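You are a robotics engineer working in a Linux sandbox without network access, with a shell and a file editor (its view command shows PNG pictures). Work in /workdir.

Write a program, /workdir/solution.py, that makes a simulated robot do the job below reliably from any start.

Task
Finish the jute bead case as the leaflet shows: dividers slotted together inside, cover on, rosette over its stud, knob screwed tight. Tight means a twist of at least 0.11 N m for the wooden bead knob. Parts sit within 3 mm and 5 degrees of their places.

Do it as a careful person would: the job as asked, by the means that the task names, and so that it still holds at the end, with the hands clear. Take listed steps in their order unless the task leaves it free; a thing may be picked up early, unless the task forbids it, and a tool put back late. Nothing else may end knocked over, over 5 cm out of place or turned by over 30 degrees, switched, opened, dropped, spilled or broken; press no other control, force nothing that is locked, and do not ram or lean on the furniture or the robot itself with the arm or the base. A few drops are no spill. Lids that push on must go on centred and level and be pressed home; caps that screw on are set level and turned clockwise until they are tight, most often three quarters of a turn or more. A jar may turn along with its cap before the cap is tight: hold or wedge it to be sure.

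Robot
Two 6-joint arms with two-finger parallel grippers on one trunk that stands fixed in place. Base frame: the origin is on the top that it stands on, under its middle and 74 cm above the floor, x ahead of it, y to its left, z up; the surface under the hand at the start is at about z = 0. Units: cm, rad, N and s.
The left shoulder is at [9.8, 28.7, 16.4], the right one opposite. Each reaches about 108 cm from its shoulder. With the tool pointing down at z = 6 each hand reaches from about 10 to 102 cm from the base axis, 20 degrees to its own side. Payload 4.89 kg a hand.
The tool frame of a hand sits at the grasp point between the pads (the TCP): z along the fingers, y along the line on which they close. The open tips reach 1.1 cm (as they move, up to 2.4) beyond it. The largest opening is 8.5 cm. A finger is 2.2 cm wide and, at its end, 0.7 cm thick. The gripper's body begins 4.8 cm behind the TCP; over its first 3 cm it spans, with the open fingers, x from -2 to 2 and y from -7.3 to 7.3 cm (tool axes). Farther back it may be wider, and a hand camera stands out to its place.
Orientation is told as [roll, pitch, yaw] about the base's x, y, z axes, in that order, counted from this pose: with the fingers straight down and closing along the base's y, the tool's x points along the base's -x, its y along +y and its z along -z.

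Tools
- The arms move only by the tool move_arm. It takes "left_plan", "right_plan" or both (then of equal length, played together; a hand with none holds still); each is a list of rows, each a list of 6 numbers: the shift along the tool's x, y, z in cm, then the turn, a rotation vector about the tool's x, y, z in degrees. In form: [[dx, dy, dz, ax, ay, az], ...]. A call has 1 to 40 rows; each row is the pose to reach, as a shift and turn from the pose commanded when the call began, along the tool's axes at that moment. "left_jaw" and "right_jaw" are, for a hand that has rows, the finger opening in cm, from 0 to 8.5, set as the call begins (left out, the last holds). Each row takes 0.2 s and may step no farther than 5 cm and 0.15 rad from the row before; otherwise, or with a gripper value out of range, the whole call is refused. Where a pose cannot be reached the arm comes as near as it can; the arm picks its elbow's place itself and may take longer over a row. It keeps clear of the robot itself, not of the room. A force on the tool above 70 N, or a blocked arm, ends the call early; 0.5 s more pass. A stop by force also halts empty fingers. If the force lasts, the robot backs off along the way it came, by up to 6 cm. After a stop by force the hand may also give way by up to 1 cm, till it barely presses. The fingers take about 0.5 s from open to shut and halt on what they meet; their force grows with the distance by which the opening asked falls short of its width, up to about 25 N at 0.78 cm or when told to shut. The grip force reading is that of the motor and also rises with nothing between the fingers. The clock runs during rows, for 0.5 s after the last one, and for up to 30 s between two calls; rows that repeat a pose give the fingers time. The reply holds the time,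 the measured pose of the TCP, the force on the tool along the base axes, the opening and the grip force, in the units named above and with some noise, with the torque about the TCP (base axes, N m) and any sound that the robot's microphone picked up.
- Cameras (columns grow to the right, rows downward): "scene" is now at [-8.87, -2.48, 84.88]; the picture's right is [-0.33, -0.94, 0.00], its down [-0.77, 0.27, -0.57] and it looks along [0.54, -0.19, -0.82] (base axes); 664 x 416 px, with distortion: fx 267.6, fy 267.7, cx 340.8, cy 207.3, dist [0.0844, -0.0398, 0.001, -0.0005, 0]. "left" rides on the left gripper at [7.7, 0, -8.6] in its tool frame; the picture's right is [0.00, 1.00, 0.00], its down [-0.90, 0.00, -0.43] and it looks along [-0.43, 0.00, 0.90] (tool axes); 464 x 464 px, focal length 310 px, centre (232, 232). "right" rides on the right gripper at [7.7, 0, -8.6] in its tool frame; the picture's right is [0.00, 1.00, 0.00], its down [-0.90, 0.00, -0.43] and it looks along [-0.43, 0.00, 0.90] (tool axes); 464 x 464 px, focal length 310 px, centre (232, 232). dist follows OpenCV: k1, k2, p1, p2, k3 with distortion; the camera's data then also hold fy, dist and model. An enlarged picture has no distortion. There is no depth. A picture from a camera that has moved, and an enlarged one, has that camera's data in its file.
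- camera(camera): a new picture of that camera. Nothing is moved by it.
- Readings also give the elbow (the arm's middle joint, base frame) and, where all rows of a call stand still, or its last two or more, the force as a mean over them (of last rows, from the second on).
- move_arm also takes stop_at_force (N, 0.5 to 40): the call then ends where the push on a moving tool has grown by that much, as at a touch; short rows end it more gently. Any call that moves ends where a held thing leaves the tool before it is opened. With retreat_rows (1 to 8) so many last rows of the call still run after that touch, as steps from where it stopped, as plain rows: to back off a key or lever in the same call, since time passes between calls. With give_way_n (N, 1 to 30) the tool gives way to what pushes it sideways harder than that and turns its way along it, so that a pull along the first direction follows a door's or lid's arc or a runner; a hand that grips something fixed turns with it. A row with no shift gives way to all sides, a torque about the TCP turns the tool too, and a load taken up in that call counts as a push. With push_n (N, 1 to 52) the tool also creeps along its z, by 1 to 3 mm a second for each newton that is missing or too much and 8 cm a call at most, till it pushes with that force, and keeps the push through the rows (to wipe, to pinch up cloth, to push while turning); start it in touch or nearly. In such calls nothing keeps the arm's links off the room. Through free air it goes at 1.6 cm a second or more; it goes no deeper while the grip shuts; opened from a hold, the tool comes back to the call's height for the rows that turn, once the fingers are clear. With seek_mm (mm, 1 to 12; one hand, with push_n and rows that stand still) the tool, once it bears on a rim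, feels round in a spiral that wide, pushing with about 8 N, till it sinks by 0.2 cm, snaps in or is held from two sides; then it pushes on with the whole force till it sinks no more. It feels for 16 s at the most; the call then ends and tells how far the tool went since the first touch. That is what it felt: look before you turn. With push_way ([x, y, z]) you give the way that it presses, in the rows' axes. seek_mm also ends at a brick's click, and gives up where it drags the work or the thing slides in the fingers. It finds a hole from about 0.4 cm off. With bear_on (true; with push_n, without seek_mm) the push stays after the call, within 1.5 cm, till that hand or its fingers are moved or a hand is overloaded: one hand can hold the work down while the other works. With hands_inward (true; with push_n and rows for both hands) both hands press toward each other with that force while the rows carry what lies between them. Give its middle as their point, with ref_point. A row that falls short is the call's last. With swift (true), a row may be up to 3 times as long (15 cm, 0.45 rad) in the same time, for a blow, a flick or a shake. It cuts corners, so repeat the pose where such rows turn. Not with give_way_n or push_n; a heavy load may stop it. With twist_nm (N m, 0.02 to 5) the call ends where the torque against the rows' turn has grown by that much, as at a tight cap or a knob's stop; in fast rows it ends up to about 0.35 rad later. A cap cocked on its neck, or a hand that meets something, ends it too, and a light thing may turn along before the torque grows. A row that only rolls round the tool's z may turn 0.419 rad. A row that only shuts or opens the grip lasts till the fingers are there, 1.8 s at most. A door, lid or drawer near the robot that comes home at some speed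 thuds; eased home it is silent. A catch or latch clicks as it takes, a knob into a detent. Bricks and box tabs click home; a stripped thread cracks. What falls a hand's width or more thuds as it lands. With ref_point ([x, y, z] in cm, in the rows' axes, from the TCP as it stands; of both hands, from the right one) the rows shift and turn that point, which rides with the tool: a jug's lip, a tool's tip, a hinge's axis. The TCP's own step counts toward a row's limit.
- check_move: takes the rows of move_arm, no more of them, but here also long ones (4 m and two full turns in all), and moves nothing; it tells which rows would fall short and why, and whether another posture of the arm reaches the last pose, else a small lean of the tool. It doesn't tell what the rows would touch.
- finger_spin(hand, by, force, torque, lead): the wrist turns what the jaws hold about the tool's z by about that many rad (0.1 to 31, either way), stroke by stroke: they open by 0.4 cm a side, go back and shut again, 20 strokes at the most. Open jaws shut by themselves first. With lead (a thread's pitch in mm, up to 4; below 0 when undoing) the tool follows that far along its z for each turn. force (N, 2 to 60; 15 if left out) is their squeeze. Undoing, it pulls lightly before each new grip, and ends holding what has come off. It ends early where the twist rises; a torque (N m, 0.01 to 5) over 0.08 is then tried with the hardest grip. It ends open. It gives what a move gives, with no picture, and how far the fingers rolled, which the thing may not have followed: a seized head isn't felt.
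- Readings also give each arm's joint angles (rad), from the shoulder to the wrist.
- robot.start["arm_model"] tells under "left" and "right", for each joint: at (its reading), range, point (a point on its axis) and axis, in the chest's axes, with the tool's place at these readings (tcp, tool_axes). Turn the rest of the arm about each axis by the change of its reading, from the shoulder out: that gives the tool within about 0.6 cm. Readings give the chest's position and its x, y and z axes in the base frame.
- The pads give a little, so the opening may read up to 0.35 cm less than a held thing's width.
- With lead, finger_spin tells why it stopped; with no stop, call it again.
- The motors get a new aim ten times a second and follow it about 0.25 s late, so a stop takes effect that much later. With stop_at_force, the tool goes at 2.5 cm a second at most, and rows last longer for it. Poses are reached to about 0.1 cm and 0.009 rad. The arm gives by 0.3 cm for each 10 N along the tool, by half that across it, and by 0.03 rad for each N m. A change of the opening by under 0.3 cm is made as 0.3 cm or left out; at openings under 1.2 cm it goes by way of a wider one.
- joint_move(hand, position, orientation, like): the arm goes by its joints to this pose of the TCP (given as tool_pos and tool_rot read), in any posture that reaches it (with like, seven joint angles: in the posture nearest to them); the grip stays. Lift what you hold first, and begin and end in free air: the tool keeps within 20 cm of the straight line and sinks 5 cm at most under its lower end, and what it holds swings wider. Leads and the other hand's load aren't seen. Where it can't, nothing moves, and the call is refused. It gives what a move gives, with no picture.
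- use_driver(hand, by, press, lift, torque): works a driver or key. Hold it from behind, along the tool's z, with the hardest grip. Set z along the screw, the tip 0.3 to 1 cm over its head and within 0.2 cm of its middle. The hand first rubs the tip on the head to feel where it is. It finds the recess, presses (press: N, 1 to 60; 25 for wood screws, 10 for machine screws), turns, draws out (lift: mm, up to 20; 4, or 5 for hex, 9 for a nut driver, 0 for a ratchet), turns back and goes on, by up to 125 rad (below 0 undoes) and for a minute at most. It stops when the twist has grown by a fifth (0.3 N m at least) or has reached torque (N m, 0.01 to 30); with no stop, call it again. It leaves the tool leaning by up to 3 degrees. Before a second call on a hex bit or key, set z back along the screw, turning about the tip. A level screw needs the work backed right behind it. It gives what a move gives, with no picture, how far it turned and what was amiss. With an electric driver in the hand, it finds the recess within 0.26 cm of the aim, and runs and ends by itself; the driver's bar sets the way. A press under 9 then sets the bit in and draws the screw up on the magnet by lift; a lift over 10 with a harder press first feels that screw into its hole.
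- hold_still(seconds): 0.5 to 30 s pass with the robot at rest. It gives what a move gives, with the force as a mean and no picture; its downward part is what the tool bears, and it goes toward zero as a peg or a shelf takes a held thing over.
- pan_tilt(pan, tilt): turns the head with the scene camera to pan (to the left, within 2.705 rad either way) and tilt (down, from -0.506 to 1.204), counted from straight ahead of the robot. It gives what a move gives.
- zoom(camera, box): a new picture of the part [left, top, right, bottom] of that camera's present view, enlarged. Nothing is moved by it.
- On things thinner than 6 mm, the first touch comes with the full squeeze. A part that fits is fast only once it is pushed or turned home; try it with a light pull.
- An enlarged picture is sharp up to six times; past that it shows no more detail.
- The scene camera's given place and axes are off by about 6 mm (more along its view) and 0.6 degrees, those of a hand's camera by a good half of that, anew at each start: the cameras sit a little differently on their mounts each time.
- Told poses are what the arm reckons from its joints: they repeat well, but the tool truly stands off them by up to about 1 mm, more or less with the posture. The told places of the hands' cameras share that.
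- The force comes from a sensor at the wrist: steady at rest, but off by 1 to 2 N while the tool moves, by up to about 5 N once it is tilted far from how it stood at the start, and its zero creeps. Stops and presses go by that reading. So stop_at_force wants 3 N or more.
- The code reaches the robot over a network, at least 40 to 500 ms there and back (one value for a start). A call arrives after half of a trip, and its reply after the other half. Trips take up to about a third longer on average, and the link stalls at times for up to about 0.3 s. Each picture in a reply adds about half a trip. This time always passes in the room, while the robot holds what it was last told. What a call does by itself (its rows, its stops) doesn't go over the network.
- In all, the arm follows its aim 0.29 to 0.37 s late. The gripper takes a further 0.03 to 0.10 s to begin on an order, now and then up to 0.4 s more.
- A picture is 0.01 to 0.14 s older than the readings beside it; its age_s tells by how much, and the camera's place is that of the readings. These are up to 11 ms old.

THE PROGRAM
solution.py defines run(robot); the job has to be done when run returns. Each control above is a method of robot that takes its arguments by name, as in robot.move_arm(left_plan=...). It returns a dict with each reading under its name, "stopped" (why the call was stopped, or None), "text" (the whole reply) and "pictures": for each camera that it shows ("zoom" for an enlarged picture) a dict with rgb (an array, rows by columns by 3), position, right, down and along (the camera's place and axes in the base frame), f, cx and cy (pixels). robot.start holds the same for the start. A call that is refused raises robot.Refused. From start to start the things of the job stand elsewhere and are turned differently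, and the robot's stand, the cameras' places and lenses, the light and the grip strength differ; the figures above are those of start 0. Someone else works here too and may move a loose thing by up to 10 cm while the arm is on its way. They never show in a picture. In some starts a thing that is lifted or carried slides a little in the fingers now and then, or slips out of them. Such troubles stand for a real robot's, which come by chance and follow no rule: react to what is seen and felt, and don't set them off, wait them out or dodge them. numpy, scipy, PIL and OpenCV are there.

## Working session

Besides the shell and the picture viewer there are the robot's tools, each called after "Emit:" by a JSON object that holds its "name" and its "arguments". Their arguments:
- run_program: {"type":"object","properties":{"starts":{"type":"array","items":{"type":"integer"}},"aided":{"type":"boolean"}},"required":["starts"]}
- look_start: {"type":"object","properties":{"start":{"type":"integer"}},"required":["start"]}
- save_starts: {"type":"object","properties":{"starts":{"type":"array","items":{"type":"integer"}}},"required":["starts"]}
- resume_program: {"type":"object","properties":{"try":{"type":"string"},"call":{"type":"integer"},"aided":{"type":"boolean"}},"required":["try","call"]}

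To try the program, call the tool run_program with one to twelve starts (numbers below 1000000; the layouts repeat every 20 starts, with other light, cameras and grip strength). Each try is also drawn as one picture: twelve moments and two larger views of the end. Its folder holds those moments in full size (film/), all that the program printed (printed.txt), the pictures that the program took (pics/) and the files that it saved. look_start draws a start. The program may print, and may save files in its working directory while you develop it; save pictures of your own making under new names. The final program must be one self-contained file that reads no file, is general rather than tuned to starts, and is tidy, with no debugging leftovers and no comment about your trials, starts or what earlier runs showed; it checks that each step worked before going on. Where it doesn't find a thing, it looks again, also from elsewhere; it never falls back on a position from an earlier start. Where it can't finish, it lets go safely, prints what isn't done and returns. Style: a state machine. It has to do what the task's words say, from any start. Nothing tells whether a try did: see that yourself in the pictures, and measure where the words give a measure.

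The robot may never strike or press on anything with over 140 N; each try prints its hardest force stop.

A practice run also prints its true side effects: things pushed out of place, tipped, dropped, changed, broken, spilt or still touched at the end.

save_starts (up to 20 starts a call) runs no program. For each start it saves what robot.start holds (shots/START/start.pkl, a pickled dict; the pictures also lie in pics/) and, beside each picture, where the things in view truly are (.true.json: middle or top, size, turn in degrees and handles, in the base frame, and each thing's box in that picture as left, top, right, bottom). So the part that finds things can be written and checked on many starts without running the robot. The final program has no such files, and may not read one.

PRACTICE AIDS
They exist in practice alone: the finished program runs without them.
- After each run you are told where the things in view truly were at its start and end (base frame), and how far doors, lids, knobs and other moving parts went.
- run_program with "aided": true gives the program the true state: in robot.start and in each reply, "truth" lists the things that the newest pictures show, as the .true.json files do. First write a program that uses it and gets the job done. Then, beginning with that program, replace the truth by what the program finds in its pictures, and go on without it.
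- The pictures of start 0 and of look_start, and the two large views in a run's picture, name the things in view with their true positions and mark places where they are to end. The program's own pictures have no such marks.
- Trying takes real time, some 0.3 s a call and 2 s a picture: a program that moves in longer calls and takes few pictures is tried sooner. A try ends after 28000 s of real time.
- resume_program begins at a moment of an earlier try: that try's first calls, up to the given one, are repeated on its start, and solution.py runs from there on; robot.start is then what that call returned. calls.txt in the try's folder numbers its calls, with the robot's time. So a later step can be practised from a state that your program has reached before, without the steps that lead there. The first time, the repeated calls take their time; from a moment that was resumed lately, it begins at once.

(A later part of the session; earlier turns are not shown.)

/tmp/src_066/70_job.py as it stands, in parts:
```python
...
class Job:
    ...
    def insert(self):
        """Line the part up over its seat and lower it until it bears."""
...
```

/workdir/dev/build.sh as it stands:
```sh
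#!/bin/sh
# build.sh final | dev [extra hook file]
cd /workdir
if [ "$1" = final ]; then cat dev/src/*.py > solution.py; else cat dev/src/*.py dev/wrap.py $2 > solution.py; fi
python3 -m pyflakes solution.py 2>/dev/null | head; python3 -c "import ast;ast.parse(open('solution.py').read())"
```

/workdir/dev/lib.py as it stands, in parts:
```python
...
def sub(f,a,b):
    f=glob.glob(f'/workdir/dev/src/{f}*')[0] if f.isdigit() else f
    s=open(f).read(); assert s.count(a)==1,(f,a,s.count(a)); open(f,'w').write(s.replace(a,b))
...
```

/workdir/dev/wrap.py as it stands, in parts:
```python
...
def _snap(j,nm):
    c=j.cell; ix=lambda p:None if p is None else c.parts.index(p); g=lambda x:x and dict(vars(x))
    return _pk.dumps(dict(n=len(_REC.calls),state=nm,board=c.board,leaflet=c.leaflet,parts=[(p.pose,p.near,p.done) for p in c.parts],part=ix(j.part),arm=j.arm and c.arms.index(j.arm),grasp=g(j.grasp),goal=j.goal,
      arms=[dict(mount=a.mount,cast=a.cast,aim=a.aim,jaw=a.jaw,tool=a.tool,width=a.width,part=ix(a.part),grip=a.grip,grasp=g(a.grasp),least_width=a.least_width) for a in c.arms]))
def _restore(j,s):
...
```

```bash
cd /workdir && python3 - <<'E'
import sys
sys.path.insert(0,'dev')
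from lib import sub,between
sub('40','        self.aim, self.jaw = self.tool, self.width\n','        self.aim = self.tool\n')
sub('40','        self.torque = np.array(reply[side + "_torque"])\n','')
sub('40','            self.jaw = options[self.side + "_jaw"] = float(jaw)','            options[self.side + "_jaw"] = float(jaw)')
E
sed -i 's/jaw=a.jaw,//' dev/wrap.py; dev/build.sh final; cat dev/src/20_vision.py
```

```text
# --------------------------------------------------------------------------------- vision

@dataclass(eq=False)
class Shape:
    """What can be seen of a thing, and the room that it takes.

    A row of edges holds a point, the edge's direction, the normals of the two faces that
    meet there, 1 where the edge shows only as part of the outline, and how the colour inside
    that outline differs from the one outside, if that is known.
    """
    edges: np.ndarray
    boxes: np.ndarray
    contrasts: tuple = (1, 1, 1)  # how much changes in brightness, brownness and pinkness count
    roughness: float = 0.04  # how closely a found edge has to lie to one of these
    clarity: float = 0.6  # the share of the edges that a good picture shows
    sides: tuple = ()  # the long straight edges, as (a frame with x along it, its length)
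    colour: tuple = ()  # its least and greatest hue in degrees, and its least saturation
    skin: np.ndarray = None  # points that have this colour, in rows like those of the edges
    mottling: float = 0.4  # the share of the skin that may show in another colour

    def thinned(self, count):
        return replace(self, edges=self.edges[::max(1, len(self.edges) // count)])

    def landmarks(self, pose):
        """A few points spread evenly over the shape."""
        points = self.edges[:, :3]
        picked = [points[norm(points, axis=1).argmax()]]
        while len(picked) < 12:
            picked.append(points[norm(points[:, None] - picked, axis=-1).min(1).argmax()])
        return carry(pose, np.array(picked))

    @property
    def radius(self):
        return norm(self.edges[:, :3], axis=1).max()

    def showing(self, eyes):
        """Which edges face each of these eyes, given in the shape's own frame."""
        points, first, second = self.edges[:, :3], self.edges[:, 6:9], self.edges[:, 9:12]
        a = eyes @ first.T > np.sum(points * first, 1)
        b = eyes @ second.T > np.sum(points * second, 1)
        return np.where(self.edges[:, 12] > 0, a ^ b, a | b)


def edge_rows(points, direction, first, second, outline=False):
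    columns = np.broadcast_arrays(points, direction, first, second)
    return np.hstack([*columns, np.tile([outline, 0, 0, 0], (len(points), 1))])


def tinted(rows, bright=0, red=0, yellow=0):
    return np.hstack([rows[:, :13], np.tile([bright, red, yellow], (len(rows), 1))])


def line(a, b, first, second, spacing=0.5, outline=False):
    a, b = np.asarray(a, float), np.asarray(b, float)
    count = max(2, round(norm(b - a) / spacing))
    points = a + np.outer((np.arange(count) + 0.5) / count, b - a)
    return edge_rows(points, unit(b - a), first, second, outline)


def rectangle(length, width, z, corner, first=(0, 1), second=(0, 1), outline=False):
    """Four sides without their corners; the faces' normals are given as (outward, upward)."""
    rows = []
    for out, far, across in zip((X, -X, Y, -Y), (length, length, width, width),
                                (width, width, length, length)):
        middle, span = out * far / 2 + Z * z, np.cross(Z, out) * (across / 2 - corner)
        rows.append(line(middle - span, middle + span, out * first[0] + Z * first[1],
                         out * second[0] + Z * second[1], 0.7, outline))
    return np.vstack(rows)


def piping(length, width, z, radius):
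    """The outlines of a round cord that runs along a rectangle."""
    before, out, after = (turn(Z, np.arange(-45, 226, 30) + d)[:, :2, 0] for d in (-15, 0, 15))
    return np.vstack([rectangle(length + 2 * x, width + 2 * x, z + up, 0.6, a, b, True)
                      for (x, up), a, b in zip(radius * out, before, after)])


def ring(radius, z, first=(0, 1), second=(0, 1), outline=False, count=32):
    """A circle round the z axis, with the faces' normals given as for a rectangle."""
    out = turn(Z, np.arange(count) * 360 / count)[:, :3, 0]
    return edge_rows(out * radius + Z * z, np.cross(Z, out), out * first[0] + Z * first[1],
                     out * second[0] + Z * second[1], outline)


def lathe(profile, spacing=0.2, count=32):
    """The outline of a turned body, whose profile runs from the bottom to the top."""
    profile = np.array(profile, float)
    normals = unit(np.diff(profile, axis=0)[:, ::-1] * (1, -1))
    rows = [ring(*corner, before, after, True, count)
            for corner, before, after in zip(profile[1:], normals, normals[1:]) if corner[0]]
    for low, high, normal in zip(profile, profile[1:], normals):
        if abs(normal[1]) < 0.95:
            for angle in np.arange(count) * 360 / count:
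                before, out, after = turn(Z, angle + np.arange(-1, 2) * 180 / count)[:, :3, 0]
                rows.append(line(out * low[0] + Z * low[1], out * high[0] + Z * high[1],
                                 before * normal[0] + Z * normal[1],
                                 after * normal[0] + Z * normal[1], spacing, True))
    return np.vstack(rows)


# From a shot's brightness, redness and yellowness to brightness, brownness and pinkness.
CONTRAST_AXES = np.array([(1, 0, 0), (0, 0.8, 0.6), (0, 0.6, -0.8)])


class EdgeMap:
    """A picture's edges, with the nearest one for every pixel and direction."""
    BINS = 12

    def __init__(self, colours, contrasts):
        mix = np.float32(np.diag(contrasts) @ CONTRAST_AXES)
        image = cv2.GaussianBlur(colours @ mix.T, (0, 0), 1.0)
        gx, gy = cv2.Sobel(image, -1, 1, 0) / 8, cv2.Sobel(image, -1, 0, 1) / 8
        xx, xy, yy = (gx * gx).sum(2), (gx * gy).sum(2), (gy * gy).sum(2)
        angle = np.arctan2(2 * xy, xx - yy) / 2
        strength = np.sqrt((xx + yy + np.hypot(xx - yy, 2 * xy)) / 2)
        floor = np.clip(2.5 * np.percentile(strength, 25), 0.006, 0.03)
        dx, dy = (np.int16(np.minimum(strength / floor, 100) * 100 * f(angle))
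                  for f in (np.cos, np.sin))
        v, u = np.nonzero(cv2.Canny(dx, dy, 100, 220, L2gradient=True))
        self.angle = angle[v, u]
        across = np.stack([np.cos(self.angle), np.sin(self.angle)], 1)
        pixels = np.stack([u, v], 1)
        a, b, c = (sample(strength, pixels + k * across) for k in (-1, 0, 1))
        peak = np.clip((a - c) / np.minimum(2 * (a - 2 * b + c), -1e-9), -0.7, 0.7)
        self.points = np.vstack([pixels + across * peak[:, None], [1e4, 1e4]])
        self.weight = np.append(b / (b + 1.5 * floor), 0)
        slopes = inv(mix) @ np.stack([gx[v, u], gy[v, u]], -1)
        self.slopes = np.concatenate([slopes, np.zeros((1, 3, 2))])
        self.nearest = np.empty((self.BINS,) + angle.shape, np.int32)
        self.clutter = np.empty((self.BINS,) + angle.shape, np.float32)
        self.pixels, self.bins = (v, u), []
        for k in range(self.BINS):
            chosen = np.flatnonzero(np.abs(np.cos(self.angle - k * np.pi / self.BINS)) > 0.955)
            empty = np.ones(angle.shape, np.uint8)
            empty[v[chosen], u[chosen]] = 0
            _, labels = cv2.distanceTransformWithLabels(empty, cv2.DIST_L2, 5,
                                                        labelType=cv2.DIST_LABEL_PIXEL)
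            self.nearest[k] = np.append(-1, chosen)[labels]
            self.clutter[k] = cv2.blur(np.float32(1 - empty), (21, 21))
            self.bins.append(chosen)

    def segments(self, shortest=20):
        """The ends of the straight runs of edges."""
        found = [np.zeros((0, 2, 2))]
        for k, chosen in enumerate(self.bins):
            where = tuple(index[chosen] for index in self.pixels)
            mask = np.zeros(self.nearest.shape[1:], np.uint8)
            mask[where] = 1
            labels = cv2.connectedComponents(cv2.dilate(mask, np.ones((2, 2), np.uint8)))[1][where]
            for label in np.flatnonzero(np.bincount(labels) >= shortest):
                points = self.points[chosen[labels == label]]
                middle = points.mean(0)
                along, across = np.linalg.eigh(np.cov(points.T))[1].T[::-1]
                reach = (points - middle) @ along
                bearing = np.arctan2(across[1], across[0]) - k * np.pi / self.BINS
                if np.std((points - middle) @ across) < 2 and abs(np.cos(bearing)) > 0.985:
                    found.append([middle + np.outer([reach.min(), reach.max()], along)])
        return np.concatenate(found)


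def sample(image, pixels):
    """The image's values at these fractional pixels."""
    return map_coordinates(image, pixels.T[::-1], order=1, mode="nearest")


class Shot:
    """A picture with its camera's pose."""

    def __init__(self, picture, mount=np.eye(4), cast=0.0, screens=np.zeros((0, 4, 4))):
        axes = np.stack([picture[name] for name in ("right", "down", "along")], 1)
        self.told = frame(picture["position"], Rotation.from_matrix(axes).as_matrix())
        self.camera = self.told @ mount
        self.f, self.centre = picture["f"], np.array([picture["cx"], picture["cy"]]) - 0.5
        self.rgb = np.asarray(picture["rgb"])
        self.size = np.array(self.rgb.shape[1::-1])
        red, green, blue = np.log(self.rgb.astype(np.float32) + 24).transpose(2, 0, 1)
        self.colours = np.dstack([(red + green + blue) / 3, 2 * (red - green),
                                  (red + green) / 2 - blue]) - np.float32(cast)
        self.screens, self.maps = screens, {}
        self.squeeze = np.eye(4)  # how a hand deforms the part that is looked for
        self.depth = np.full(self.size[::-1] // 2 + 1, np.inf)

    @property
    def eye(self):
        return self.camera[:3, 3]

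    def edge_map(self, shape):
        if shape.contrasts not in self.maps:
            self.maps[shape.contrasts] = EdgeMap(self.colours, shape.contrasts)
        return self.maps[shape.contrasts]

    def unlike(self, colour):
        """Which pixels are plainly not of this colour, with allowance for glare."""
        if colour not in self.maps:
            _, red, yellow = cv2.GaussianBlur(self.colours, (0, 0), 1.5).transpose(2, 0, 1)
            hue, saturation = np.degrees(np.arctan2(yellow, red)), np.hypot(red, yellow)
            (low, high, least), peak = colour, self.rgb.max(2)
            off = np.maximum(low - hue, hue - high)
            self.maps[colour] = np.where(peak > 235, (off > 25) & (saturation > 0.1),
                                         ((off > 0) | (saturation < least)) & (peak > 30))
        return self.maps[colour]

    def stains(self, shape, poses):
        """For each pose: how many points of the skin show in a wrong colour, and how many show."""
        poses = self.squeeze @ poses
        points = carry(poses, shape.skin[:, :3])
        normals = shape.skin[:, 6:9] @ np.swapaxes(poses[:, :3, :3], 1, 2)
        showing = (np.sum(unit(self.eye - points) * normals, -1) > 0.3) & self.sees(points)
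        u, v = np.rint(self.project(points)[0] * showing[..., None]).astype(int).T
        return (self.unlike(shape.colour)[v, u].T & showing).sum(1), showing.sum(1)

    def project(self, points):
        local = (points - self.eye) @ self.camera[:3, :3]
        depth = np.maximum(local[..., 2], 1e-3)
        return local[..., :2] / depth[..., None] * self.f + self.centre, depth

    def rays(self, pixels):
        flat = (pixels - self.centre) / self.f
        return np.concatenate([flat, np.ones_like(flat[..., :1])], -1) @ self.camera[:3, :3].T

    def expect(self, boxes):
        """Note how far each line of sight runs before it meets a known thing or an arm."""
        height, width = self.depth.shape
        rays = self.rays(2.0 * np.dstack(np.meshgrid(np.arange(width), np.arange(height))))
        depth = np.full((height, width), 500, np.float32)
        for solid in np.concatenate([boxes, self.screens]):
            pixels, ahead = self.project(carry(solid, CUBE))
            if ahead.max() < 0.5:
                continue
            if ahead.min() < 0.5:
                pixels = np.array([(0, 0), self.size])
            low = np.clip(pixels.min(0) / 2, 0, (width, height)).astype(int)
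            high = np.clip(pixels.max(0) / 2 + 2, 0, (width, height)).astype(int)
            part = np.s_[low[1]:high[1], low[0]:high[0]]
            depth[part] = np.minimum(depth[part], ray_depth(self.eye, rays[part], solid))
        self.depth = cv2.erode(depth, np.ones((3, 3), np.uint8))
        return self

    def sees(self, points):
        pixels, depth = self.project(points)
        inside = ((pixels > 2) & (pixels < self.size - 3)).all(-1)
        u, v = np.moveaxis(np.where(inside[..., None], pixels / 2 + 0.5, 0).astype(int), -1, 0)
        return inside & (depth < self.depth[v, u] + 0.5)

    def match(self, shape, poses, blur):
        """Pair the edges that would show at each pose with the nearest ones in the picture.

        Gives, for each pair: the pose's index, the edge's point, the direction across it,
        the gap that way in cm, how well it is matched, and how well it would be by chance.
        """
        poses = self.squeeze @ poses
        n, s = np.nonzero(shape.showing((inv(poses) @ self.camera[:, 3])[:, :3]))
        axes = poses[n, :3, :3]
        points = np.einsum("kij,kj->ki", axes, shape.edges[s, :3]) + poses[n, :3, 3]
        seen = self.sees(points)
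        n, points, axes, rows = n[seen], points[seen], axes[seen], shape.edges[s[seen]]
        direction = unit(np.einsum("kij,kj->ki", axes, rows[:, 3:6]))
        across = np.cross(unit(points - self.eye), direction)
        length = norm(across, axis=1)
        across = unit(across)
        pixels, depth = self.project(points)
        normal = unit(across @ self.camera[:3, :2])
        edges = self.edge_map(shape)
        k = np.rint(np.arctan2(normal[:, 1], normal[:, 0]) / np.pi * edges.BINS).astype(int)
        where = (k % edges.BINS, *np.rint(pixels.T[::-1]).astype(int))
        nearest = edges.nearest[where]
        offset = edges.points[nearest] - pixels
        gap = np.sum(offset * normal, 1)
        slack = np.maximum(blur * self.f / depth, 0.8)
        miss = gap ** 2 + np.maximum(np.sum(offset ** 2, 1) - gap ** 2 - 1, 0) / 4
        quality = edges.weight[nearest] / (1 + miss / slack ** 2 / 2) ** 2
        if rows[:, 13:].any():
            outward = np.where(rows[:, 12:13] > 0, rows[:, 6:9] + rows[:, 9:12],
                               np.cross(rows[:, 3:6], rows[:, 6:9]))
            outward = np.einsum("kij,kj,ki->k", axes, outward, across)
            change = np.einsum("kc,kcd,kd->k", rows[:, 13:], edges.slopes[nearest], normal)
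            quality[outward * change > 0] = 0
        chance = 0.7 * (1 - np.exp(-2 * slack * edges.clutter[where]))
        return (n, carry(inv(self.squeeze), points), across @ self.squeeze[:3, :3],
                gap * depth / self.f, quality * length, chance * length, length)


@dataclass
class Fit:
    pose: np.ndarray
    score: float
    found: np.ndarray  # edge points, in each shot
    expected: np.ndarray
    stained: float  # the share of the skin that has a wrong colour
    information: np.ndarray
    shape: Shape

    @property
    def support(self):
        """The share of the edges that are found; about 1 where the pose is the true one."""
        return self.found.sum() / max(self.expected.sum(), 15) / self.shape.clarity

    @property
    def seen(self):
        """Enough edges are found, and neither the colour nor half of the shots speak against it."""
        agreeing = self.found + 3 > 0.45 * self.shape.clarity * self.expected
        return (self.support > 0.62 and self.stained < self.shape.mottling
                and np.sum(~agreeing) < np.sum(agreeing & (self.found > 5)))


def evidence(shape, shots, poses, blur):
    """For each shot and pose: the score, the edges found and expected, and the stains."""
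    totals = np.zeros((5, len(shots), len(poses)))
    for (i, shot), start in itertools.product(enumerate(shots), range(0, len(poses), 1000)):
        some = np.s_[start:start + 1000]
        n, *_, quality, chance, length = shot.match(shape, poses[some], blur)
        for total, value in zip(totals, (quality - chance / 2 - 0.15 * length, quality, length)):
            total[i] += np.bincount(n + start, value, len(poses))
        if shape.colour:
            totals[3:, i, some] = shot.stains(shape, poses[some])
    totals[0] -= 0.7 * totals[3]
    return totals


def scores(shape, shots, poses, blur):
    return evidence(shape, shots, poses, blur)[0].sum(0)


def leeway(shifts, degrees, axes=np.eye(3)):
    """How far a pose may lie from a guess, along and about these axes of the base frame."""
    spread = np.concatenate([np.broadcast_to(shifts, 3), np.radians(np.broadcast_to(degrees, 3))])
    return np.kron(np.eye(2), axes) * spread


def nudged(poses, steps):
    """The poses shifted, and turned about their own origins, along the base frame's axes."""
    return frame(poses[..., :3, 3] + steps[..., :3], rotation(steps[..., 3:]) @ poses[..., :3, :3])


def difference(poses, others):
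    """The steps that nudge the poses onto the others."""
    return to_step(frame(others[..., :3, 3] - poses[..., :3, 3],
                         others[..., :3, :3] @ np.swapaxes(poses[..., :3, :3], -1, -2)))


def settle(shape, shots, poses, anchors, play, blur):
    """One Gauss-Newton step for each pose, tied to its anchor by the leeway."""
    stiffness = np.zeros((len(poses), 6, 6))
    pull = np.zeros((len(poses), 6))
    for shot in shots:
        n, points, across, gap, quality, _, _ = shot.match(shape, poses, blur)
        rows = np.hstack([across, np.cross(points - poses[n, :3, 3], across)])
        weighted = rows * (quality / (2 * blur + 0.05) ** 2)[:, None]
        limits = np.searchsorted(n, range(len(poses) + 1))
        for i, (low, high) in enumerate(zip(limits, limits[1:])):
            stiffness[i] += weighted[low:high].T @ rows[low:high]
            pull[i] += weighted[low:high].T @ gap[low:high]
    prior = inv(play @ play.T)
    pull += difference(poses, anchors) @ prior
    return nudged(poses, np.linalg.solve(stiffness + prior, pull[..., None])[..., 0]), stiffness


def best_fits(shape, shots, seeds, play, blur, keep=40, anchor=None):
    """Fit the shape from the most promising seeds; the best fit comes first."""
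    if not len(seeds):
        return []
    poses = seeds[np.argsort(-scores(shape, shots, seeds, blur))[:keep]]
    anchors = poses if anchor is None else anchor
    for blur in np.repeat(np.geomspace(blur, shape.roughness, 4), 3):
        poses, stiffness = settle(shape, shots, poses, anchors, play, blur)
    score, found, expected, stains, skin = evidence(shape, shots, poses, shape.roughness)
    fits = map(Fit, poses, score.sum(0), found.T, expected.T, stains.sum(0) / (skin.sum(0) + 4),
               stiffness, itertools.repeat(shape))
    return sorted(fits, key=lambda fit: -fit.score)


def scatter(poses, play, count):
    """Poses strewn about the given ones, most of them close by."""
    steps = np.random.default_rng(0).normal(size=(count, 6)) * np.linspace(0, 1.2, count)[:, None]
    return nudged(np.reshape(poses, (-1, 1, 4, 4)), steps @ play.T).reshape(-1, 4, 4)


def fit_near(shape, shots, guess, play, tries=600):
    """The best fit within about the leeway of the guess."""
    blur = np.clip(0.2 * norm(play[:3], 2), 0.07, 0.25)
    best = best_fits(shape, shots, scatter(guess, play, tries), play, blur, 24, guess)[0]
    for trust in (0.003, 0.02):
        doubt = np.linalg.cholesky(inv(trust * best.information + inv(play @ play.T)))
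        seeds = scatter(best.pose, doubt, tries // 2)
        again = best_fits(shape, shots, seeds, play, 0.07, 16, guess)[0]
        best = max(best, again, key=lambda fit: fit.score)
    return best
```

```bash
cd /workdir && cat dev/src/60_search.py; sed -n 1,132p dev/src/30_parts.py
```

```text
# --------------------------------------------------------------------- looking for things

def level_poses(xs, ys, z, yaws):
    x, y, yaw = combos(xs, ys, yaws)
    return shift(x, y, z) @ turn(Z, yaw)


def varied(poses, radius, grain):
    """The indices of the poses that differ from all earlier ones by about the grain."""
    keys = np.hstack([poses[:, :3, 3], radius / 2 * poses[:, :3, 2]]) / grain
    return np.sort(np.unique(np.rint(keys), axis=0, return_index=True)[1])


def most_likely(shape, shots, seeds, blur, count=400):
    """The seeds that a quick look with a few of the shape's edges favours."""
    return seeds[np.argsort(-scores(shape.thinned(50), shots, seeds, blur))[:count]]


def variants(shape, poses):
    """Poses that are easily mistaken for these: close by, turned over, or slid along."""
    flipped = np.concatenate([poses, poses @ turn(X, 180)])
    found = [scatter(poses, leeway(0.2, 5), 100), flipped]
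    if shape.sides:
        found.append((flipped[:, None] @ shift(np.arange(-7, 7, 0.25))).reshape(-1, 4, 4))
    return np.concatenate(found)


def resting_fits(cell, part, shots, seeds):
    """The distinct fits of a part that lies among the known things; the best comes first."""
    shape = part.kind.shape
    seeds = most_likely(shape, shots, seeds[cell.may_rest(part, seeds, 0.5)], 0.25, 3000)
    seeds = seeds[varied(seeds, shape.radius, 0.4)[:600]]
    fits = best_fits(shape, shots, seeds, leeway(0.6, 15), 0.25, 60)
    for polish in (True, False):
        poses = np.reshape([fit.pose for fit in fits], (-1, 4, 4))
        possible = cell.may_rest(part, poses, 0.3)
        fits, poses = list(itertools.compress(fits, possible)), poses[possible]
        fits = [fits[index] for index in varied(poses, shape.radius, 1.5)[:6]]
        if polish:
            for fit in list(fits):
                fits += best_fits(shape, shots, variants(shape, fit.pose[None]), leeway(0.4, 10),
                                  0.1, 8)
            fits.sort(key=lambda fit: -fit.score)
    return fits


def grounded(cell, part, shots, pose):
    """The pose, fitted anew at the height at which the part rests on what is under it."""
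    shape = replace(part.kind.shape, roughness=0.1)
    poses = scatter(pose, leeway((0.1, 0.1, 0.3), 2.5), 3000)
    poses = poses[clearance(poses[:, None] @ shape.boxes, cell.things([part]), 0) > -0.1]
    if not len(poses) or abs(poses[:, 2, 3].min() + 0.08 - pose[2, 3]) > 0.45:
        return pose
    resting = shift(z=0.08) @ poses[poses[:, 2, 3].argmin()]
    return fit_near(shape, shots, resting, leeway((0.25, 0.25, 0.01), 3), 300).pose


def register(shot, shape, pose):
    """Correct the camera's pose by a thing whose pose is known; gives that thing's fit."""
    fit = fit_near(shape, [shot], pose, leeway(0.15, 0.1), 200)
    if fit.seen and fit.expected[0] > 20:
        shot.camera = pose @ inv(fit.pose) @ shot.camera
    return fit


def best_level(shape, shots, seeds, blur):
    """The best fits of a thing that stands level, from a grid of seeds."""
    play = leeway((2 * blur, 2 * blur, 0.05), (0.1, 0.1, 4))
    return best_fits(shape, shots, most_likely(shape, shots, seeds, blur), play, blur)


def mounted(shots, mount):
    for shot in shots:
        shot.camera = shot.told @ mount
    return shots


def reconcile(views, board):
    """The camera's mount and the board's pose that agree best with these views of the case."""
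    guess = frame((*board[:2, 3], 0), board[:3, :3])
    spread = np.array([0.5] * 3 + [0.008] * 3 + [2, 2, 0.03, 0.001, 0.001, 0.1])

    def poses(x):
        return from_step(x[:6]), nudged(guess, x[6:])

    def misfit(x):
        mount, board = poses(x)
        return np.concatenate([root @ difference(told @ mount @ seen, board)
                               for told, seen, root in views] + [x / spread])

    return poses(least_squares(misfit, np.zeros(12)).x)


def calibrate(shots, board):
    """The camera's true place on its mount, and the board's pose, from views of the case.

    The rim's edges are easily mistaken for each other, so at first any view may be left out.
    """
    mount = np.eye(4)
    for play, tries, count in ((leeway(0.8, (1, 1, 2)), 2000, 3), (leeway(0.1, 0.3), 600, 4)):
        fits = [fit_near(CASE, [shot], board, play, tries) for shot in mounted(shots, mount)]
        views = [(shot.told, inv(shot.camera) @ fit.pose, np.linalg.cholesky(fit.information).T)
                 for shot, fit in zip(shots, fits) if fit.support > 0.75 and fit.expected[0] > 50]
        if len(views) < 3:
            raise Setback("the case was not seen well enough to calibrate a camera")
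        choices = itertools.combinations(views, min(count, len(views)))
        mount, board = max((reconcile(some, board) for some in choices),
                           key=lambda it: scores(CASE, mounted(shots, it[0]), it[1][None], 0.07))
    return mount, board


def colour_cast(shots, board):
    """How far a camera's colours are off, going by the grey board beside the case."""
    points = carry(board, rectangle(26, 18, BOARD_TOP, 0)[:, :3])
    pixels = [(shot, shot.project(points[shot.sees(points)])[0].astype(int)) for shot in shots]
    greys = np.vstack([shot.colours[at[:, 1], at[:, 0]] for shot, at in pixels])
    return np.median(greys, 0) * (0, 1, 1)


def red_spots(shot, shape, count=4):
    """Where lines of sight to things of this size and reddish colour meet the surface behind."""
    height, width = shot.depth.shape
    radius = shape.boxes[0, 0, 0]
    redness = cv2.GaussianBlur(shot.colours[..., 1] - 0.3 * shot.unlike(shape.colour), (0, 0), 2)
    u, v = 2 * np.float32(np.meshgrid(np.arange(width), np.arange(height)))
    size = np.float32(radius * shot.f / shot.depth)

    def around(scale):
        return np.sort([cv2.remap(redness, u + size * float(scale * np.cos(a)),
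                                  v + size * float(scale * np.sin(a)), cv2.INTER_LINEAR,
                                  borderMode=cv2.BORDER_REPLICATE)
                        for a in np.arange(10) * np.pi / 5], 0)

    contrast = cv2.GaussianBlur(around(0.6)[2:].mean(0) - around(1.6)[-3], (0, 0), 1.5)
    points = shot.eye + shot.rays(np.dstack([u, v])) * shot.depth[..., None]
    contrast[(points[..., 2] > 11) | (shot.depth > 100)] = 0
    spots = []
    for _ in range(count):
        at = np.unravel_index(contrast.argmax(), contrast.shape)
        if contrast[at] > 0.06:
            spots.append(points[at])
        contrast[np.hypot(u - u[at], v - v[at]) < 2 * size[at]] = 0
    return spots


def round_poses(shape, shots):
    """Poses of a red round part at the spots in the shots, with its axis any way."""
    rng, seeds, radius = np.random.default_rng(0), [NO_BOXES], shape.boxes[0, 0, 0]
    for shot in shots:
        for point in red_spots(shot, shape):
            back = unit(shot.eye - point)
            centres = (point + np.outer(rng.uniform(0.2, 2.0, 900) / max(back[2], 0.5), back)
                       + rng.normal(size=(900, 3)) * 0.12 * radius)
            axes = unit(rng.normal(size=(900, 3)) * (1, 1, radius ** 2 / 1.4))
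            seeds.append(frame(centres, rotation(swing(Z, axes))))
    return np.concatenate(seeds)


def straight_edges(shape, shots):
    """The ends of straight edges in space, from the segments that pairs of shots share."""
    runs = [(shot.eye, shot.rays(shot.edge_map(shape).segments())) for shot in shots]
    found = [np.zeros((0, 2, 3))]
    for (eye, rays), (other_eye, other_rays) in itertools.combinations(runs, 2):
        i, j = np.indices((len(rays), len(other_rays))).reshape(2, -1)
        eyes, pairs = np.array([eye, other_eye]), np.stack([rays[i], other_rays[j]], 1)
        planes = unit(np.cross(pairs[:, ::-1, 0], pairs[:, ::-1, 1]))
        slant = np.einsum("nsek,nsk->nse", pairs, planes)
        depth = np.sum((eyes[::-1] - eyes) * planes, -1)[..., None] / (slant + 1e-12)
        ends = (eyes[:, None] + depth[..., None] * pairs).reshape(-1, 4, 3)
        along = np.cross(planes[:, 0], planes[:, 1])
        reach = np.einsum("nek,nk->ne", ends, unit(along))
        spans = np.sort(reach.reshape(-1, 2, 2))
        shared = spans[..., 1].min(1) - spans[..., 0].max(1)
        good = ((norm(along, axis=1) > 0.15) & (shared > 2) & (shared > 0.3 * np.ptp(reach, axis=1))
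                & (depth > 5).all((1, 2)) & (np.abs(ends[..., 2] - 6) < 6.6).all(1))
        outer = np.stack([reach.argmin(1), reach.argmax(1)], 1)
        found.append(np.take_along_axis(ends, outer[..., None], 1)[good])
    return np.concatenate(found)


def flat_poses(shape, shots, count=250):
    """Poses that lay a side of the shape along one of the straight edges that the shots show."""
    ends = straight_edges(shape, shots)
    if not len(ends):
        return NO_BOXES
    lengths = norm(ends[:, 1] - ends[:, 0], axis=1)
    lines = frame(ends.mean(1), rotation(swing(X, unit(ends[:, 1] - ends[:, 0]))))
    rod = Shape(line(-1.5 * X, 1.5 * X, Z, -Z, 0.3), NO_BOXES, shape.contrasts)
    merit = scores(rod, shots, lines, 0.1) * lengths ** 0.3 * (lengths < 2.2 * shape.radius)
    best = np.argsort(-merit)[:count]
    seeds = []
    for (side, length), end in itertools.product(shape.sides, (-0.5, 0, 0.5)):
        placed = lines[best] @ shift(end * (length - lengths[best]))
        seeds.append(placed[:, None] @ turn(X, np.arange(0, 360, 9)) @ inv(side))
    return np.reshape(seeds, (-1, 4, 4))

# ------------------------------------------------------------------- the kit and its board
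# The board's frame lies on the table under the middle of the case, with x toward the racks.

BOARD_TOP, FLOOR, RIM = 0.9, 1.4, 6.1
BOSS_TOP, STUD_TOP = 1.8, 3.9  # over the plane in which the cover rests on the rim
RACKS = (13.5, 19.0, 24.5, 30.0, 35.5)
NO_BOXES = np.zeros((0, 4, 4))


def fingertip(opening):
    """How far the fingertips reach beyond the TCP at this opening."""
    return 1.1 + 0.95 * (np.sqrt(5.715 ** 2 - (np.asarray(opening) / 2 - 0.5) ** 2) - 4.31)


def gripper_boxes(opening):
    """The hand in its tool frame. The last box is the camera."""
    half, tip = opening / 2, fingertip(opening)
    finger = [box((-1.1, 1.1), (half, half + 0.75), (tip - 3.8, tip)),
              box((-0.8, 0.8), (half + 0.75, half + 1.4), (tip - 3.8, tip - 0.6)),
              box((-1.5, 1.5), (half, half + 1.9), (tip - 4.4, tip - 3.7)),
              box((-1.9, 1.9), (half, half + 3.2), (tip - 6.0, tip - 4.3))]
    upper, lower = min(half + 4.4, 7.4), 6.2 + 0.28 * half
    return np.concatenate([finger, turn(Z, 180) @ finger, [
        box((-2, 2), (-upper, upper), (tip - 7.5, tip - 6.0)),
        box((-2, 2), (-lower, lower), (-10.6, tip - 7.5)),
        box((-4, 4), (-4, 4), (-29, -10.6)),
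        box((-5.4, -2), (-2, 2), (-12.5, -8.8)),
        box((4, 9.5), (-1.6, 1.6), (-12.5, -8.1))]])


def board_boxes():
    """The board with its racks, peg and jig, and the case with its guides."""
    blocks = [((-39, 39), (-11, 11), BOARD_TOP), ((-34.8, -34.2), (3.7, 4.3), 2.7),
              ((-8.2, 8.2), (-5.7, 5.7), FLOOR)]
    for s in (1, -1):
        blocks += [((7.5 * s, 8.2 * s), (-5.7, 5.7), RIM), ((-8.2, 8.2), (5 * s, 5.7 * s), RIM)]
        blocks += [((7 * s, 7.5 * s), (y - 0.2, y + 0.2), 5) for y in (-2.1, -1.3, 1.3, 2.1)]
        blocks += [((8.3 * s, 9.3 * s), y, 2.1) for y in ((-6.8, -3.5), (-0.6, 0.6), (3.5, 6.8))]
        blocks += [(x, (5.8 * s, 6.8 * s), 2.1) for x in ((-9.3, -6), (-0.6, 0.6), (6, 9.3))]
        blocks += [((x + 0.18 * s, x + 0.88 * s), (-half, half), 2.0)
                   for x, half in zip(RACKS, (5, 5, 3.5, 3.5, 3.5))]
    return np.array([box(x, y, (-2, top)) for x, y, top in blocks])


def divider_shape(length, slots, slotted_side, colour):
    """A divider along x with z up. slotted_side is 1 for slots from above, -1 from below."""
    half, edge = length / 2, 1.9 * slotted_side
    stops = [-half + 0.3, *(x + d for x in slots for d in (-0.45, 0.45)), half - 0.3]
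    rows, skin = [], []
    for face in (Y, -Y):
        for z in (-0.3, 1.2):
            ends = (np.array([x, 0, z]) + 0.15 * face for x in (0.4 - half, half - 0.4))
            skin.append(line(*ends, face, face, 1.0))

        def add(a, b, side, spacing=0.6):
            ends = (np.array([x, 0, z]) + 0.15 * face for x, z in (a, b))
            rows.append(line(*ends, face, side, spacing))

        add((-half + 0.2, -edge), (half - 0.2, -edge), -slotted_side * Z)
        for a, b in zip(stops[::2], stops[1::2]):
            add((a, edge), (b, edge), slotted_side * Z)
        for end in (1, -1):
            add((end * half, -1.7), (end * half, 1.7), end * X, 0.4)
        for x, d in itertools.product(slots, (-0.16, 0.16)):
            add((x + d, 0.05 * edge), (x + d, 0.8 * edge), face, 0.4)
    skin = np.vstack(skin)
    return Shape(np.vstack(rows), box((-half, half), (-0.15, 0.15), (-1.9, 1.9))[None],
                 clarity=0.7, sides=((shift(z=1.9), length), (shift(z=-1.9), length)),
                 colour=colour, skin=skin[np.abs(skin[:, :1] - slots).min(1) > 0.35], mottling=0.15)


def stud_edges(length, spacing):
    profile = [(0.3, STUD_TOP - length), (0.3, STUD_TOP - 0.15), (0.2, STUD_TOP), (0, STUD_TOP)]
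    return np.vstack([lathe(profile, spacing, 20), ring(0.2, STUD_TOP, count=20)])


TAN, PURPLE, PINK, RUST = (28, 85, 0.06), (-55, 22, 0.15), (-5, 19, 0.35), (14, 33, 0.33)
DOWN = (0, -1)
CASE = Shape(np.vstack([tinted(rectangle(16.4, 11.4, RIM, 0.7), bright=1),
                        tinted(rectangle(15, 10, RIM, 0.3), bright=-1)]), NO_BOXES, clarity=0.7)
STUD = Shape(stud_edges(1.1, 0.1), NO_BOXES, contrasts=(0.5, 1, 1))
COVER = Shape(
    np.vstack([tinted(piping(16.12, 11.12, 0.52, 0.18), bright=1, red=-0.5, yellow=-0.7),
               rectangle(16.34, 11.34, 0.07, 0.7, DOWN, (0.8, 0.6), True),
               ring(1.97, BOSS_TOP, count=24), stud_edges(2.0, 0.3)[::2]]),
    np.array([box((-8.2, 8.2), (-5.7, 5.7), (0, 0.65)), box((-7.4, 7.4), (-4.9, 4.9), (-0.7, 0)),
              box((-2, 2), (-2, 2), (0.65, BOSS_TOP)),
              box((-0.3, 0.3), (-0.3, 0.3), (BOSS_TOP, STUD_TOP))]),
    contrasts=(0.7, 1, 1), roughness=0.07, clarity=0.54,
    sides=((shift(0, 5.6, 0.5), 16.4), (shift(8.1, 0, 0.5) @ turn(Z, 90), 11.4)))
ROSETTE = Shape(
    np.vstack([tinted(lathe([(0, -0.45), (2.3, -0.45), (2.39, -0.33), (2.39, 0), (2.28, 0.13),
                             (0, 0.13)], 0.2, 48), red=0.6, yellow=-0.8),
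               tinted(ring(0.82, 0.28), red=-1, yellow=1),
               tinted(ring(0.39, 0.36, count=20), red=0.3, yellow=-1),
               ring(0.35, -0.45, DOWN, DOWN, count=20)]),
    turn(Z, [0, 45, 90, 135]) @ box((-2.4, 2.4), (-1, 1), (-0.45, 0.45)),
    contrasts=(0.1, 0.25, 2), roughness=0.05, clarity=0.52, colour=PINK,
    skin=np.vstack([ring(1.3, 0.3, count=8), ring(1.95, 0.2, count=12),
                    ring(2.39, -0.15, (1, 0), count=20),
                    ring(0.62, -0.45, DOWN, count=12), ring(1.9, -0.45, DOWN, count=12)]))
KNOB = Shape(
    np.vstack([lathe([(0, -1), (0.86, -1), (1.19, -0.56), (1.19, 0.56), (0.86, 1), (0, 1)], 0.15),
               ring(0.33, 1, count=24), ring(0.33, -1, DOWN, DOWN, count=24)]),
    box((-1.2, 1.2), (-1.2, 1.2), (-1, 1))[None], contrasts=(0.5, 1, 1.5), clarity=0.62,
    colour=RUST,
    skin=np.vstack([ring(0.65, 1, count=10), ring(0.65, -1, DOWN, count=10),
                    ring(1.19, 0.3, (1, 0), count=14), ring(1.19, -0.3, (1, 0), count=14)]))
# The leaflet stands on the origin and leans back along x.
LEAN = turn(Y, 27)
SHEET = carry(LEAN, np.array([(0, 21, 29.7), (0, 21, 0), (0, -21, 0), (0, -21, 29.7)]))
LEAFLET = Shape(np.vstack([line(a, b, -X, -X, 1.5) for a, b in zip(SHEET, SHEET[1:])]),
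                np.array([LEAN @ box((-0.3, 8), (-21.5, 21.5), (0, 30)),
                          box((6, 20), (-21.5, 21.5), (0, 10))]))


@dataclass(eq=False)
class Grasp:
    way: np.ndarray  # the tool's poses in the part's frame, from its approach until it shuts
    grip: np.ndarray  # the part in the tool's frame, once it is held
    width: float
    opening: float
    closed: float  # the opening asked for to hold the part
    cost: float
    feel: float  # how much deeper the fingers go, unless they touch something

    @property
    def tool(self):
        return self.way[0]
```

```bash
cd /workdir && dev/build.sh final && diff /tmp/solution_066.py solution.py; md5sum solution.py; cp solution.py /tmp/solution_069.py
```

```text
849c849
<         self.aim, self.jaw = self.tool, self.width
---
>         self.aim = self.tool
873d872
<         self.torque = np.array(reply[side + "_torque"])
981c980
<             self.jaw = options[self.side + "_jaw"] = float(jaw)
---
>             options[self.side + "_jaw"] = float(jaw)
630f9392aedf580f31bdcbced0ff6826  solution.py
```

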